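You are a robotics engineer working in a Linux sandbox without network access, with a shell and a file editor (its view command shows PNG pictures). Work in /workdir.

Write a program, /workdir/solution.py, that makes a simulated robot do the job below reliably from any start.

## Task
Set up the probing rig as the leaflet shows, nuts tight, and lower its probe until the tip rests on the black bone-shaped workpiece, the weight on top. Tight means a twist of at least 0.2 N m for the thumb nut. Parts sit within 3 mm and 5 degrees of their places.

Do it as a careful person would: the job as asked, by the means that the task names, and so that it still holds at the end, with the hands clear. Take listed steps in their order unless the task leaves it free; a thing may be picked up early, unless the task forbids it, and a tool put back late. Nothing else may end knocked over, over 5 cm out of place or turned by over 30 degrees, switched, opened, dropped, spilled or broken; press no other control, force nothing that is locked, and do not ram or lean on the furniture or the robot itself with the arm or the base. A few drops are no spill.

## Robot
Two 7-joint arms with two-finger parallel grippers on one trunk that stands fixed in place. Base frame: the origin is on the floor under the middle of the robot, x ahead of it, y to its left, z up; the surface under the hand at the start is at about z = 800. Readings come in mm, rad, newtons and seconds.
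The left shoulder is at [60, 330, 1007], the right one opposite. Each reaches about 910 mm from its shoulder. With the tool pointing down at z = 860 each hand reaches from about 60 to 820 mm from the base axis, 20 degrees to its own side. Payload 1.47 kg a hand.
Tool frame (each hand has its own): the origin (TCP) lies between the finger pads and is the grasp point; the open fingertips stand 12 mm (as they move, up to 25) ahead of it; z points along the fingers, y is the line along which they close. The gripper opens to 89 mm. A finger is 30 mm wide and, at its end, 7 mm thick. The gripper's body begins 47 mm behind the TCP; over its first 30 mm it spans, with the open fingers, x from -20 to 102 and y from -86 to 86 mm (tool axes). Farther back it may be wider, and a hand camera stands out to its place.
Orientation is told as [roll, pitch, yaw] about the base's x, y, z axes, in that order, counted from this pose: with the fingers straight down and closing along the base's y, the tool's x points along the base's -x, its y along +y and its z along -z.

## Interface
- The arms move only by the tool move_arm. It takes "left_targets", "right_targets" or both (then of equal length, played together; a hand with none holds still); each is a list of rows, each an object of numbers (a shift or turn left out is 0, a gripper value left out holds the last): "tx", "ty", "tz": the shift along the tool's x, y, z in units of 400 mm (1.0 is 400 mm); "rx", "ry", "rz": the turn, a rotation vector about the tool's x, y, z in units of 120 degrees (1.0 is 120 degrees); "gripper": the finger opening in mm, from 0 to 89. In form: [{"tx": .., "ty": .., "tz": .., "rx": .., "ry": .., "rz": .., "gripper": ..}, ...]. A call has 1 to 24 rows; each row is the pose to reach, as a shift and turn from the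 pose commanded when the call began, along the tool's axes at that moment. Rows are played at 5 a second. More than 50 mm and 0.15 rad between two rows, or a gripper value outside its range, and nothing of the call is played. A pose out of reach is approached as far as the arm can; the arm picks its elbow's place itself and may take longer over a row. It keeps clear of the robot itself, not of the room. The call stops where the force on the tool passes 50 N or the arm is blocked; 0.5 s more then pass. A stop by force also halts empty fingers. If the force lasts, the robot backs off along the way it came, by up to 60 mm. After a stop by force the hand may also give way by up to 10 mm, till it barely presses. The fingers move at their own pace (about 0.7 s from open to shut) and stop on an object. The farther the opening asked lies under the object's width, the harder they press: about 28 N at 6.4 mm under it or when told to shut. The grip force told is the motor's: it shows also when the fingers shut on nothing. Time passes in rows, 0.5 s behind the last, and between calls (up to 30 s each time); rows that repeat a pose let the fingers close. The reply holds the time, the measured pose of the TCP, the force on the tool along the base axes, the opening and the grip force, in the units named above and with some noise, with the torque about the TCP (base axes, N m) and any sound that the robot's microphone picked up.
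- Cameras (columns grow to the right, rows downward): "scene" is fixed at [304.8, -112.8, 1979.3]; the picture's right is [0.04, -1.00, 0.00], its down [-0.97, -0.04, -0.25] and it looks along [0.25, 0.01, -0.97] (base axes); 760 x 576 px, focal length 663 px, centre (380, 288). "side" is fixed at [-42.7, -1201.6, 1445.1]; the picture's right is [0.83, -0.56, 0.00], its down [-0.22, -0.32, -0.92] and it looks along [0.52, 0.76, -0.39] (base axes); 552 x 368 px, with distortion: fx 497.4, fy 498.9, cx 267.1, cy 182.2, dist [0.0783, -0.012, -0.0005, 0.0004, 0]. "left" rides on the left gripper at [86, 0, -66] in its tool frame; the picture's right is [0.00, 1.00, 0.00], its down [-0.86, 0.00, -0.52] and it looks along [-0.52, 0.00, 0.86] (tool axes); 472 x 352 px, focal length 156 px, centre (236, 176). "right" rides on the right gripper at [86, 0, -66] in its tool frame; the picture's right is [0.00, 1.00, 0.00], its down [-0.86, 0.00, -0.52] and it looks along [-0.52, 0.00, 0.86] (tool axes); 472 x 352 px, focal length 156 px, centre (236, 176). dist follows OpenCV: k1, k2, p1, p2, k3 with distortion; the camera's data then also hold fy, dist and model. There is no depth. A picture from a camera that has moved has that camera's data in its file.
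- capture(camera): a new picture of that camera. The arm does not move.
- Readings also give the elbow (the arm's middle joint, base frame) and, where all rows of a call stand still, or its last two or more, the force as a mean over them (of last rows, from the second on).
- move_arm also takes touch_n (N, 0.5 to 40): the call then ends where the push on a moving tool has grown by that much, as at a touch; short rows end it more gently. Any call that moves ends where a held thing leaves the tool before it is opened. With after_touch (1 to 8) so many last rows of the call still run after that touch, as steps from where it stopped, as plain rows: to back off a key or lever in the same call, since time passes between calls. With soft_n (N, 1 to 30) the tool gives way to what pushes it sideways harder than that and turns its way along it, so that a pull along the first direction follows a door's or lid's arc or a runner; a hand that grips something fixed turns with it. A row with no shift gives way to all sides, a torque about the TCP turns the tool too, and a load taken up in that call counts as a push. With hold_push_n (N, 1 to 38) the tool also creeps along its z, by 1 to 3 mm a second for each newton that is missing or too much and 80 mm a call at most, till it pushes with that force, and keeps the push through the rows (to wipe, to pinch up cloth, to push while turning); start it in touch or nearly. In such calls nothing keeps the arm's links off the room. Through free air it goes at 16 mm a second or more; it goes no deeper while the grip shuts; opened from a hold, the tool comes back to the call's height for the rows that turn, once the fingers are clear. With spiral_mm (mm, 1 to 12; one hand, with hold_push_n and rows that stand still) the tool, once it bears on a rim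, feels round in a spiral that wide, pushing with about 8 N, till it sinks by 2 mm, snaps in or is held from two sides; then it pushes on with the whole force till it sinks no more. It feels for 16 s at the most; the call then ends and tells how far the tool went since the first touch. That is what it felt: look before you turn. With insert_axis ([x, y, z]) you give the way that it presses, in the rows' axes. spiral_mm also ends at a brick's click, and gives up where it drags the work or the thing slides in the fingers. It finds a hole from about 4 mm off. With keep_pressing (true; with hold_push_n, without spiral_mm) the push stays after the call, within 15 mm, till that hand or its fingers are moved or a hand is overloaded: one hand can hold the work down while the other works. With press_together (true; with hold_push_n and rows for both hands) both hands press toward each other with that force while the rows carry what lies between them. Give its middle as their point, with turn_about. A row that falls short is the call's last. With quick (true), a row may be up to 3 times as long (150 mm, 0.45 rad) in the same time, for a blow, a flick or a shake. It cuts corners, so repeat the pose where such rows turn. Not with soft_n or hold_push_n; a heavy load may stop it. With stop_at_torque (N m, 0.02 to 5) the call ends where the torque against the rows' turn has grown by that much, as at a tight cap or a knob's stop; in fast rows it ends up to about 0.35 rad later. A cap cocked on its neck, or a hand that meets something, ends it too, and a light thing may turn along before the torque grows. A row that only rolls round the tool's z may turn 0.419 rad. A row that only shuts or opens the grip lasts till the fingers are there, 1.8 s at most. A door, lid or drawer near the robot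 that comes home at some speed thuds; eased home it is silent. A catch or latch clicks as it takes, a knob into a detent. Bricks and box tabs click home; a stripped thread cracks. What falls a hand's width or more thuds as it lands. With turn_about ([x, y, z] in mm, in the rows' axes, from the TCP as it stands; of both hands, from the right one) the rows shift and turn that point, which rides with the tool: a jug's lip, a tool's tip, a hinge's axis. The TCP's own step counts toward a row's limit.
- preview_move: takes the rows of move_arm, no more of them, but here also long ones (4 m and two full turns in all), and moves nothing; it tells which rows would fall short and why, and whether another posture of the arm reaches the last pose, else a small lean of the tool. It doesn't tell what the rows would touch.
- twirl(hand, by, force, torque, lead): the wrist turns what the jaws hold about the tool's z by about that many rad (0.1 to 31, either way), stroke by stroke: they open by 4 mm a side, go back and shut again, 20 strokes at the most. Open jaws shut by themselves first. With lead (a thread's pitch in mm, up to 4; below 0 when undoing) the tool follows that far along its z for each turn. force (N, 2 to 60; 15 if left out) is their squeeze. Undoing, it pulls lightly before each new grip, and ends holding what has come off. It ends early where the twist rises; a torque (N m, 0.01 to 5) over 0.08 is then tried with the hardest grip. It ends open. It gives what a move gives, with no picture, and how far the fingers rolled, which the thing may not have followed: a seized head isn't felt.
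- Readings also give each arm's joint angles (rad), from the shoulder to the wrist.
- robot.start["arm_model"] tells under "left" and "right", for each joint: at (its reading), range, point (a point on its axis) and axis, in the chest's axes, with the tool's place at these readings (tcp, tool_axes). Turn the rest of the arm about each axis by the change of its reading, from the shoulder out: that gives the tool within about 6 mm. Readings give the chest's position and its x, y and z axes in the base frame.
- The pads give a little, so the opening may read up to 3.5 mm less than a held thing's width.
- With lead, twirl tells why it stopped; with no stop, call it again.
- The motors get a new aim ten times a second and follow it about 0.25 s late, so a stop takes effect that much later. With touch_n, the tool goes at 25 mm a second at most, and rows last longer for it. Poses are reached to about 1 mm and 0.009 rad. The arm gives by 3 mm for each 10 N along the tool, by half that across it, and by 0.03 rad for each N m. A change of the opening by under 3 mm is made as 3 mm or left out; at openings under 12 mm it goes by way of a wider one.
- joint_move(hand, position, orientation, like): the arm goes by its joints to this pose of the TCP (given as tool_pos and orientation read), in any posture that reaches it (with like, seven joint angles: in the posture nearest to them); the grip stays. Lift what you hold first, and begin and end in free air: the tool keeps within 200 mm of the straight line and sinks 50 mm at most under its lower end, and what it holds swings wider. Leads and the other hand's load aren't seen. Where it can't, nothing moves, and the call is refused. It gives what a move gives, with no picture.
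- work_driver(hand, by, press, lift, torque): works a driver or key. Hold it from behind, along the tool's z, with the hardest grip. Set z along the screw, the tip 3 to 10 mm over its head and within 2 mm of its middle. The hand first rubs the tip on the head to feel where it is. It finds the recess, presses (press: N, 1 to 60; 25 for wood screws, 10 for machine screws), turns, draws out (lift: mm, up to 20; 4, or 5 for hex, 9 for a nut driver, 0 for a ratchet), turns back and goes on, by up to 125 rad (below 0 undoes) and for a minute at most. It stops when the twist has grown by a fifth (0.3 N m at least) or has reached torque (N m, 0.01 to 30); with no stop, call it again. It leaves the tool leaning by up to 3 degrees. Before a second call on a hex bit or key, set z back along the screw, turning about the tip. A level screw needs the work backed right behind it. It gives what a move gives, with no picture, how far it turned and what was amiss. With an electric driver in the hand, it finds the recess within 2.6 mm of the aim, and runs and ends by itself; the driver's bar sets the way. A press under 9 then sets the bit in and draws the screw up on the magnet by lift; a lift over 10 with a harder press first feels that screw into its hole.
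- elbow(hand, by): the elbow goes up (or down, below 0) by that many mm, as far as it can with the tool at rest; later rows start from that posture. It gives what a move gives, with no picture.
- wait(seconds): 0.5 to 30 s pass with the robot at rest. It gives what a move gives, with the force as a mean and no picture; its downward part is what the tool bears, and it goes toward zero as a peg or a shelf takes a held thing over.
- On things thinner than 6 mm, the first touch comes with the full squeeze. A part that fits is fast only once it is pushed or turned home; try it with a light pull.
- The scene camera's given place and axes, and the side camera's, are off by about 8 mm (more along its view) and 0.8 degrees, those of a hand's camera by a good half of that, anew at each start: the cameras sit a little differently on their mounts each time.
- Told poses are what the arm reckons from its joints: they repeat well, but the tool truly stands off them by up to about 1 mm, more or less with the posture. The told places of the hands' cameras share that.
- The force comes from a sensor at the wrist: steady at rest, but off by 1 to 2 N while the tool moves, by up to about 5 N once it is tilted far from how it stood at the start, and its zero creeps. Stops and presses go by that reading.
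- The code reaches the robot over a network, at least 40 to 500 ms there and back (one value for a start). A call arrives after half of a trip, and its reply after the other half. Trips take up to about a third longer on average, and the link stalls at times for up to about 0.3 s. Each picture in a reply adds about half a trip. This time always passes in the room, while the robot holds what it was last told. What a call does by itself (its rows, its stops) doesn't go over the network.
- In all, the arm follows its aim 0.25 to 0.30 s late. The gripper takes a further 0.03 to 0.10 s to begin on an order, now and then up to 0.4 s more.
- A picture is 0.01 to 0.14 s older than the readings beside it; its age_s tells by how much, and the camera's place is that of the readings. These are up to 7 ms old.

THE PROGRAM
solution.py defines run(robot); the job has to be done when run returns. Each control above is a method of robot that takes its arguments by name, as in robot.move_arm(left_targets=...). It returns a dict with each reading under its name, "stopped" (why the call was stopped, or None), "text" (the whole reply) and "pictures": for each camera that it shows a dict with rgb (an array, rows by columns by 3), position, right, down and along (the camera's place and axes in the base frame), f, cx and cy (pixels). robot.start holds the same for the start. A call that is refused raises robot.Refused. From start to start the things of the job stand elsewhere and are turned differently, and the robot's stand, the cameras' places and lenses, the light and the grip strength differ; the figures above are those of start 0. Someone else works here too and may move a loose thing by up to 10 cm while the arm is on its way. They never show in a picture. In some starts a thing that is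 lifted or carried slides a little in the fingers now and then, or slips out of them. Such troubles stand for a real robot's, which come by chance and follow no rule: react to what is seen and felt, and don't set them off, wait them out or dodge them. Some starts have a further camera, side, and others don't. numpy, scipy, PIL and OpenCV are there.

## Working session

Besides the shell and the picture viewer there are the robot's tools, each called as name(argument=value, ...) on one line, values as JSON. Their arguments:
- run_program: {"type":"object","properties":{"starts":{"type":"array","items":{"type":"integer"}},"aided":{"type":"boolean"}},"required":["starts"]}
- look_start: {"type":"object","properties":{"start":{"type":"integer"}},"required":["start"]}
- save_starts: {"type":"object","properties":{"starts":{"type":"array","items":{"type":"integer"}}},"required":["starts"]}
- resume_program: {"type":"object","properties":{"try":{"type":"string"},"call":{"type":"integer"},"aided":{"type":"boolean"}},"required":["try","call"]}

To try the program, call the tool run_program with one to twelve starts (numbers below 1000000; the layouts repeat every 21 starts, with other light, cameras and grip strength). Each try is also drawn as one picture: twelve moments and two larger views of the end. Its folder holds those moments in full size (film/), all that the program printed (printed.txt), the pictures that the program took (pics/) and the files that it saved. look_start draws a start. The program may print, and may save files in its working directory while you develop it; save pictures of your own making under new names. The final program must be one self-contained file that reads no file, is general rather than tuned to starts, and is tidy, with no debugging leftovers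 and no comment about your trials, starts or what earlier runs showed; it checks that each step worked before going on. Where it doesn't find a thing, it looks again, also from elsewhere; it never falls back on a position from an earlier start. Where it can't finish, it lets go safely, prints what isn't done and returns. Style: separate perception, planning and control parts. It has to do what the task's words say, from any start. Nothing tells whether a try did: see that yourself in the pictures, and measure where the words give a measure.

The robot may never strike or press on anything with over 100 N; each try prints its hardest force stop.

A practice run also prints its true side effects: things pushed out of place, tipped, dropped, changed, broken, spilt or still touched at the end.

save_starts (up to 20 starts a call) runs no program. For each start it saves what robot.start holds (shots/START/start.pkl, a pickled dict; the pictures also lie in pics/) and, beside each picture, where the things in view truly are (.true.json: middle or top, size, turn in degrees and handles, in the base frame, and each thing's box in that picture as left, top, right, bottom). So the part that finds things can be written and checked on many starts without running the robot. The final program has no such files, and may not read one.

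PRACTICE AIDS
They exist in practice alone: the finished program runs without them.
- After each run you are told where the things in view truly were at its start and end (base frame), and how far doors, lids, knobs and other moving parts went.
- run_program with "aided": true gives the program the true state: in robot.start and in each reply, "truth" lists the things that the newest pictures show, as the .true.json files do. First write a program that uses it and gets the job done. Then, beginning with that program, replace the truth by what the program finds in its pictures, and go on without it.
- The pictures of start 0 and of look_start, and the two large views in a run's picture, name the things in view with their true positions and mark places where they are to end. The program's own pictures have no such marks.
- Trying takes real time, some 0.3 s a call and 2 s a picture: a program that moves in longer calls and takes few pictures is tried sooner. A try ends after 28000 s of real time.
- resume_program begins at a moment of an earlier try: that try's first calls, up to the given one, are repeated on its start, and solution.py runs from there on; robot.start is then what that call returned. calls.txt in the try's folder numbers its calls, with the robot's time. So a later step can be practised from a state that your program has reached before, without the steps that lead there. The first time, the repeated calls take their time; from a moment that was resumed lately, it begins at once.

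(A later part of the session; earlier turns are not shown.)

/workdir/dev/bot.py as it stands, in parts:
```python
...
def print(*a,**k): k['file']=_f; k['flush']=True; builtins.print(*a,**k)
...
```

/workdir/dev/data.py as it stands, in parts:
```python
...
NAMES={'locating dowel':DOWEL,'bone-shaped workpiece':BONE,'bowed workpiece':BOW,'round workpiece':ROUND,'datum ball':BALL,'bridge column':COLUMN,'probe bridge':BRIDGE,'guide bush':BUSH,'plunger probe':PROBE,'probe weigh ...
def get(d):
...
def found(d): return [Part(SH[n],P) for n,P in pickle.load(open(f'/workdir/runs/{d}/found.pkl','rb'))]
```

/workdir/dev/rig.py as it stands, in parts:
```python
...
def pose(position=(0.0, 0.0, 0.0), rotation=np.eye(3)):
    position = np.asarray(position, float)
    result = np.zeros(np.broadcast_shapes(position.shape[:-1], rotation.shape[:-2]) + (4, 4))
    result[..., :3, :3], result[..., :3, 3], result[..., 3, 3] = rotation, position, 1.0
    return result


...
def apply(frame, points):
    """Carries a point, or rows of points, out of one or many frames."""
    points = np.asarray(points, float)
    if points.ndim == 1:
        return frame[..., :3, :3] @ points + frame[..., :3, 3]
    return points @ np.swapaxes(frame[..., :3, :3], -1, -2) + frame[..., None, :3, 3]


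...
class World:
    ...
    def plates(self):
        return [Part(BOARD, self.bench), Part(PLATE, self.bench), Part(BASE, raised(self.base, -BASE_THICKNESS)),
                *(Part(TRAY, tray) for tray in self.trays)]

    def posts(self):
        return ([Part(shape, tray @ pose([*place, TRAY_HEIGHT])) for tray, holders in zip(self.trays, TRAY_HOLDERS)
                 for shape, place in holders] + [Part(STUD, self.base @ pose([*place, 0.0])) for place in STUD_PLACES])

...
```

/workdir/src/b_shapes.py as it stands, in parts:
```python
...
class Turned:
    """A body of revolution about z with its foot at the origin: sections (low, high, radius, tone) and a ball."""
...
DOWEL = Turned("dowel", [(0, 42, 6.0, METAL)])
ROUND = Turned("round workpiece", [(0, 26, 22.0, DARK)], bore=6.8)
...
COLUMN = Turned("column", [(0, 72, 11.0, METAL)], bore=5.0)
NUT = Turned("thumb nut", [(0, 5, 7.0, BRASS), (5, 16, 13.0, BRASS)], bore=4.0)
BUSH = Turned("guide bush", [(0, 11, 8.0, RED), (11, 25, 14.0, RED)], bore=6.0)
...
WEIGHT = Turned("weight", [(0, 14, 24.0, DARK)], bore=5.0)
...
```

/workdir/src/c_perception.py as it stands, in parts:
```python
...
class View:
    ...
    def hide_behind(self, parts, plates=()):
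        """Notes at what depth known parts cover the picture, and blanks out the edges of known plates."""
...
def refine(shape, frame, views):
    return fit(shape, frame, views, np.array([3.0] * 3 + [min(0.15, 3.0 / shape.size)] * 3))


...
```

View /workdir/pics/a.png

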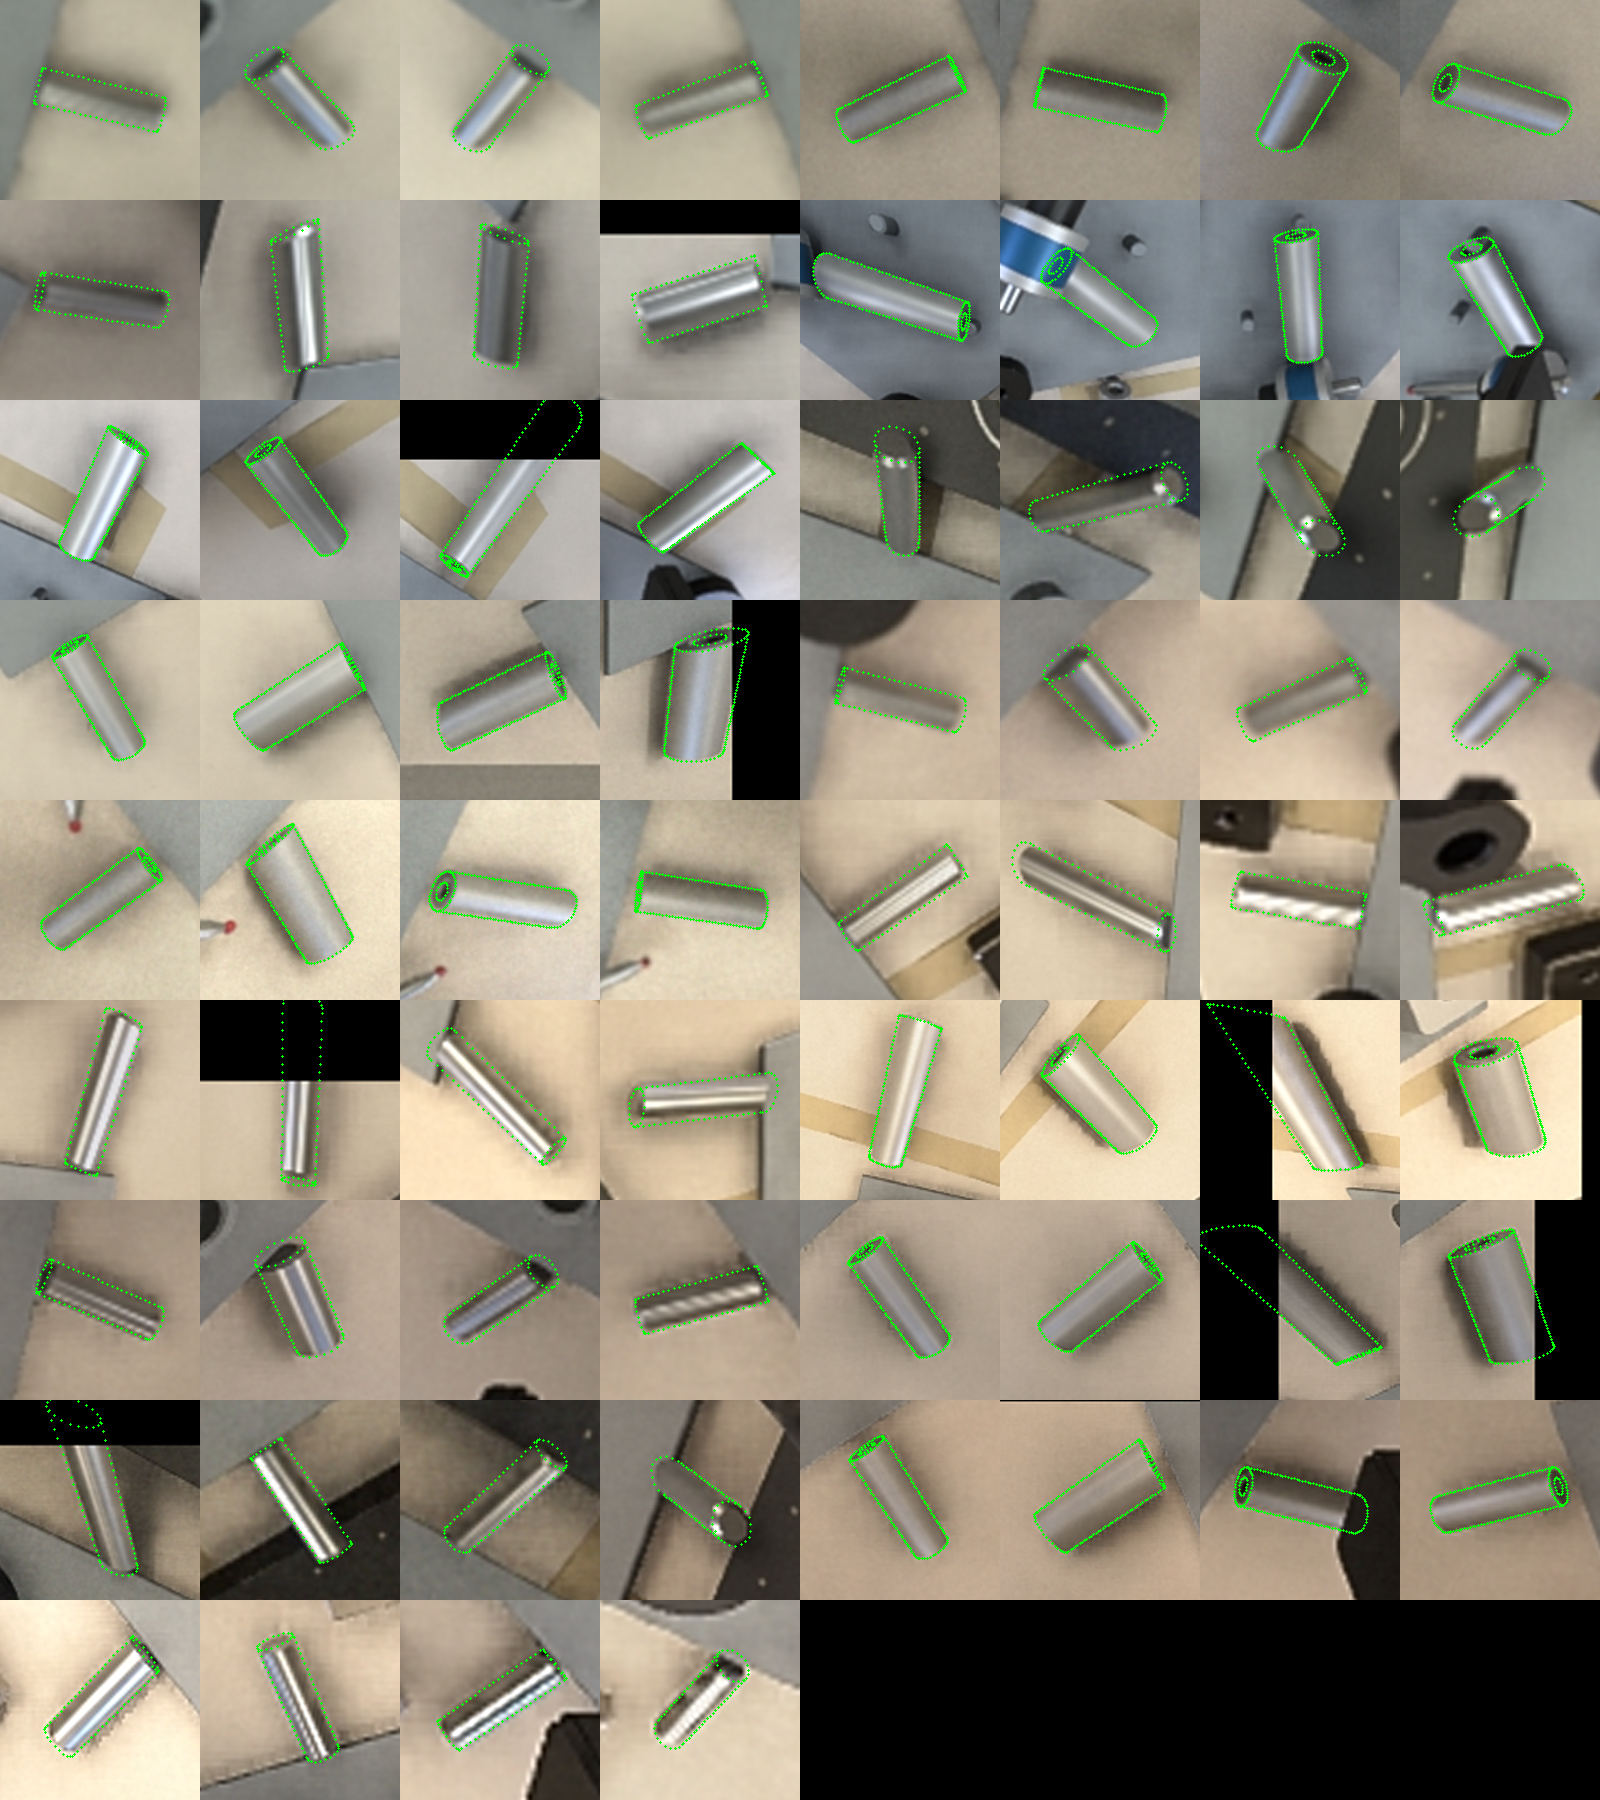

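```bash
cd /workdir/dev; cat > t8.py <<'E'
from data import *
D=[]
for d in ('008_start71','008_start73','007_start42','008_start78','008_start77'):
    w,V,truth=get(d); F=found(d)
    for v in V: v.hide_behind(w.posts(),w.plates())
    D.append((V,F,truth))
def ev(base,sh):
    out=[];err=[]
    for V,F,truth in D:
        for p in F:
            if p.shape is base:
                g=refine(sh,p.pose,V); out.append(g.support)
                if base is NUT: err.append(g.pose[2,3]-(806 if g.pose[2,3]>803 else 800)); continue
                T=[np.array(t['centre']) for t in truth if NAMES.get(t['name']) is base]
                err.append(min([apply(g.pose,[0,0,base.height/2])-x for x in T],key=np.linalg.norm)[2])
    return round(np.mean(out),3),round(np.median(err),2)
for r in(5.5,5.75,6): print('dowel',r,[(lo,ev(DOWEL,Turned('d',[(lo,42-lo,r,0)]))) for lo in(0,.5,1,1.5)])
for r in(12.5,13,13.5): print('nut',r,[(lo,hi,ev(NUT,Turned('d',[(0,lo,7,3),(lo,hi,r,3)],4))) for lo,hi in((4,16),(5,16),(6,16),(7,16),(5,15))])
print('nut bore',[(b,ev(NUT,Turned('d',[(0,5,7,3),(5,16,13,3)],b))) for b in(3,3.5,4,4.5,5)])
print('col',[(b,ev(COLUMN,Turned('d',[(0,72,11,0)],b))) for b in(4.5,5,5.5,6,6.5)])
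print('round',[(b,ev(ROUND,Turned('d',[(0,26,22,1)],b))) for b in(6,6.5,7,7.5,8)])
print('weight',[(b,ev(WEIGHT,Turned('d',[(0,14,24,1)],b))) for b in(4,4.5,5,5.5,6)])
print('bush',[(b,ev(BUSH,Turned('d',BUSH.sections,b))) for b in(5,5.5,6,6.5,7)])
E
python3 t8.py
```

```text
dowel 5.5 [(0, (np.float64(0.631), np.float64(-0.8))), (0.5, (np.float64(0.645), np.float64(-0.36))), (1, (np.float64(0.654), np.float64(-0.17))), (1.5, (np.float64(0.656), np.float64(-0.09)))]
dowel 5.75 [(0, (np.float64(0.637), np.float64(-1.05))), (0.5, (np.float64(0.653), np.float64(-0.6))), (1, (np.float64(0.665), np.float64(-0.26))), (1.5, (np.float64(0.671), np.float64(-0.04)))]
dowel 6 [(0, (np.float64(0.619), np.float64(-1.33))), (0.5, (np.float64(0.636), np.float64(-0.86))), (1, (np.float64(0.652), np.float64(-0.37))), (1.5, (np.float64(0.659), np.float64(-0.02)))]
nut 12.5 [(4, 16, (np.float64(0.659), np.float64(0.24))), (5, 16, (np.float64(0.649), np.float64(0.08))), (6, 16, (np.float64(0.626), np.float64(-0.16))), (7, 16, (np.float64(0.6), np.float64(-0.2))), (5, 15, (np.float64(0.628), np.float64(0.71)))]
nut 13 [(4, 16, (np.float64(0.726), np.float64(0.07))), (5, 16, (np.float64(0.732), np.float64(0.06))), (6, 16, (np.float64(0.716), np.float64(-0.07))), (7, 16, (np.float64(0.688), np.float64(-0.16))), (5, 15, (np.float64(0.717), np.float64(0.9)))]
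nut 13.5 [(4, 16, (np.float64(0.727), np.float64(-0.25))), (5, 16, (np.float64(0.752), np.float64(-0.23))), (6, 16, (np.float64(0.757), np.float64(-0.28))), (7, 16, (np.float64(0.739), np.float64(-0.32))), (5, 15, (np.float64(0.758), np.float64(0.71)))]
nut bore [(3, (np.float64(0.707), np.float64(0.04))), (3.5, (np.float64(0.724), np.float64(0.07))), (4, (np.float64(0.732), np.float64(0.06))), (4.5, (np.float64(0.719), np.float64(0.03))), (5, (np.float64(0.684), np.float64(0.02)))]
col [(4.5, (np.float64(0.675), np.float64(-0.41))), (5, (np.float64(0.674), np.float64(-0.35))), (5.5, (np.float64(0.675), np.float64(-0.28))), (6, (np.float64(0.67), np.float64(-0.23))), (6.5, (np.float64(0.65), np.float64(-0.27)))]
round [(6, (np.float64(0.754), np.float64(-0.56))), (6.5, (np.float64(0.758), np.float64(-0.54))), (7, (np.float64(0.765), np.float64(-0.48))), (7.5, (np.float64(0.769), np.float64(-0.48))), (8, (np.float64(0.754), np.float64(-0.51)))]
weight [(4, (np.float64(0.71), np.float64(-0.86))), (4.5, (np.float64(0.713), np.float64(-0.91))), (5, (np.float64(0.716), np.float64(-0.94))), (5.5, (np.float64(0.717), np.float64(-0.93))), (6, (np.float64(0.715), np.float64(-0.85)))]
bush [(5, (np.float64(0.729), np.float64(-0.49))), (5.5, (np.float64(0.724), np.float64(-0.46))), (6, (np.float64(0.723), np.float64(-0.39))), (6.5, (np.float64(0.723), np.float64(-0.3))), (7, (np.float64(0.716), np.float64(-0.25)))]
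```

```bash
cd /workdir && ls -la . src dev && wc -l src/*.py
```

```text
.:
total 104
drwxr-xr-x  8 agent agent  4096 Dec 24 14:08 .
drwxr-xr-x 22 root  root   4096 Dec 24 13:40 ..
-rw-r--r--  1 agent agent   283 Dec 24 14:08 build.py
drwxr-xr-x  3 agent agent  4096 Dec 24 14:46 dev
-rw-r--r--  1 agent agent   623 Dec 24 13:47 mont.py
drwxr-xr-x  2 agent agent  4096 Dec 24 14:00 pics
drwxr-xr-x 22 agent agent  4096 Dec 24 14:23 runs
drwxr-xr-x 42 agent agent  4096 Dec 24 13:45 shots
-rw-r--r--  1 agent agent 55536 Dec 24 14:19 solution.py
drwxr-xr-x  2 agent agent  4096 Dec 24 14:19 src
drwxr-xr-x  3 agent agent  4096 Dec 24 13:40 start0
-rw-r--r--  1 agent agent   653 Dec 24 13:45 summ.py

dev:
total 140
drwxr-xr-x 3 agent agent  4096 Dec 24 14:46 .
drwxr-xr-x 8 agent agent  4096 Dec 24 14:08 ..
drwxr-xr-x 2 agent agent  4096 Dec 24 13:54 __pycache__
-rw-r--r-- 1 agent agent  2342 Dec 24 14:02 ba.py
-rw-r--r-- 1 agent agent  1007 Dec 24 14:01 bench.py
-rw-r--r-- 1 agent agent  2229 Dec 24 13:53 bot.py
-rw-r--r-- 1 agent agent  3698 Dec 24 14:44 data.py
-rw-r--r-- 1 agent agent  1143 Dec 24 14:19 epi_rec.py
-rw-r--r-- 1 agent agent  2268 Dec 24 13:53 kin.py
-rw-r--r-- 1 agent agent  2035 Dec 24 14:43 o1.txt
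-rw-r--r-- 1 agent agent 59043 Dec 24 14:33 rig.py
-rw-r--r-- 1 agent agent   779 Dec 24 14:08 t1.py
-rw-r--r-- 1 agent agent   663 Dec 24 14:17 t1b.py
-rw-r--r-- 1 agent agent  1032 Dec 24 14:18 t2.py
-rw-r--r-- 1 agent agent  1506 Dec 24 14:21 t3.py
-rw-r--r-- 1 agent agent   545 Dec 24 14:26 t4.py
-rw-r--r-- 1 agent agent  2354 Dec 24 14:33 t5.py
-rw-r--r-- 1 agent agent   998 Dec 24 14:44 t6.py
-rw-r--r-- 1 agent agent  1107 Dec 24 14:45 t7.py
-rw-r--r-- 1 agent agent  1418 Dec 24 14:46 t8.py
-rw-r--r-- 1 agent agent  1487 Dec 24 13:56 vw.py

src:
total 80
drwxr-xr-x 2 agent agent  4096 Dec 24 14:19 .
drwxr-xr-x 8 agent agent  4096 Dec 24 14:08 ..
-rw-r--r-- 1 agent agent  6546 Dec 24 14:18 a_geometry.py
-rw-r--r-- 1 agent agent 16761 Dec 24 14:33 b_shapes.py
-rw-r--r-- 1 agent agent 19666 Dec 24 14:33 c_perception.py
-rw-r--r-- 1 agent agent  8662 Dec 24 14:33 d_planning.py
-rw-r--r-- 1 agent agent  4399 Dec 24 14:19 e_control.py
-rw-r--r-- 1 agent agent  3009 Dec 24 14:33 f_job.py
  181 src/a_geometry.py
  302 src/b_shapes.py
  355 src/c_perception.py
  152 src/d_planning.py
  100 src/e_control.py
   63 src/f_job.py
 1153 total
```

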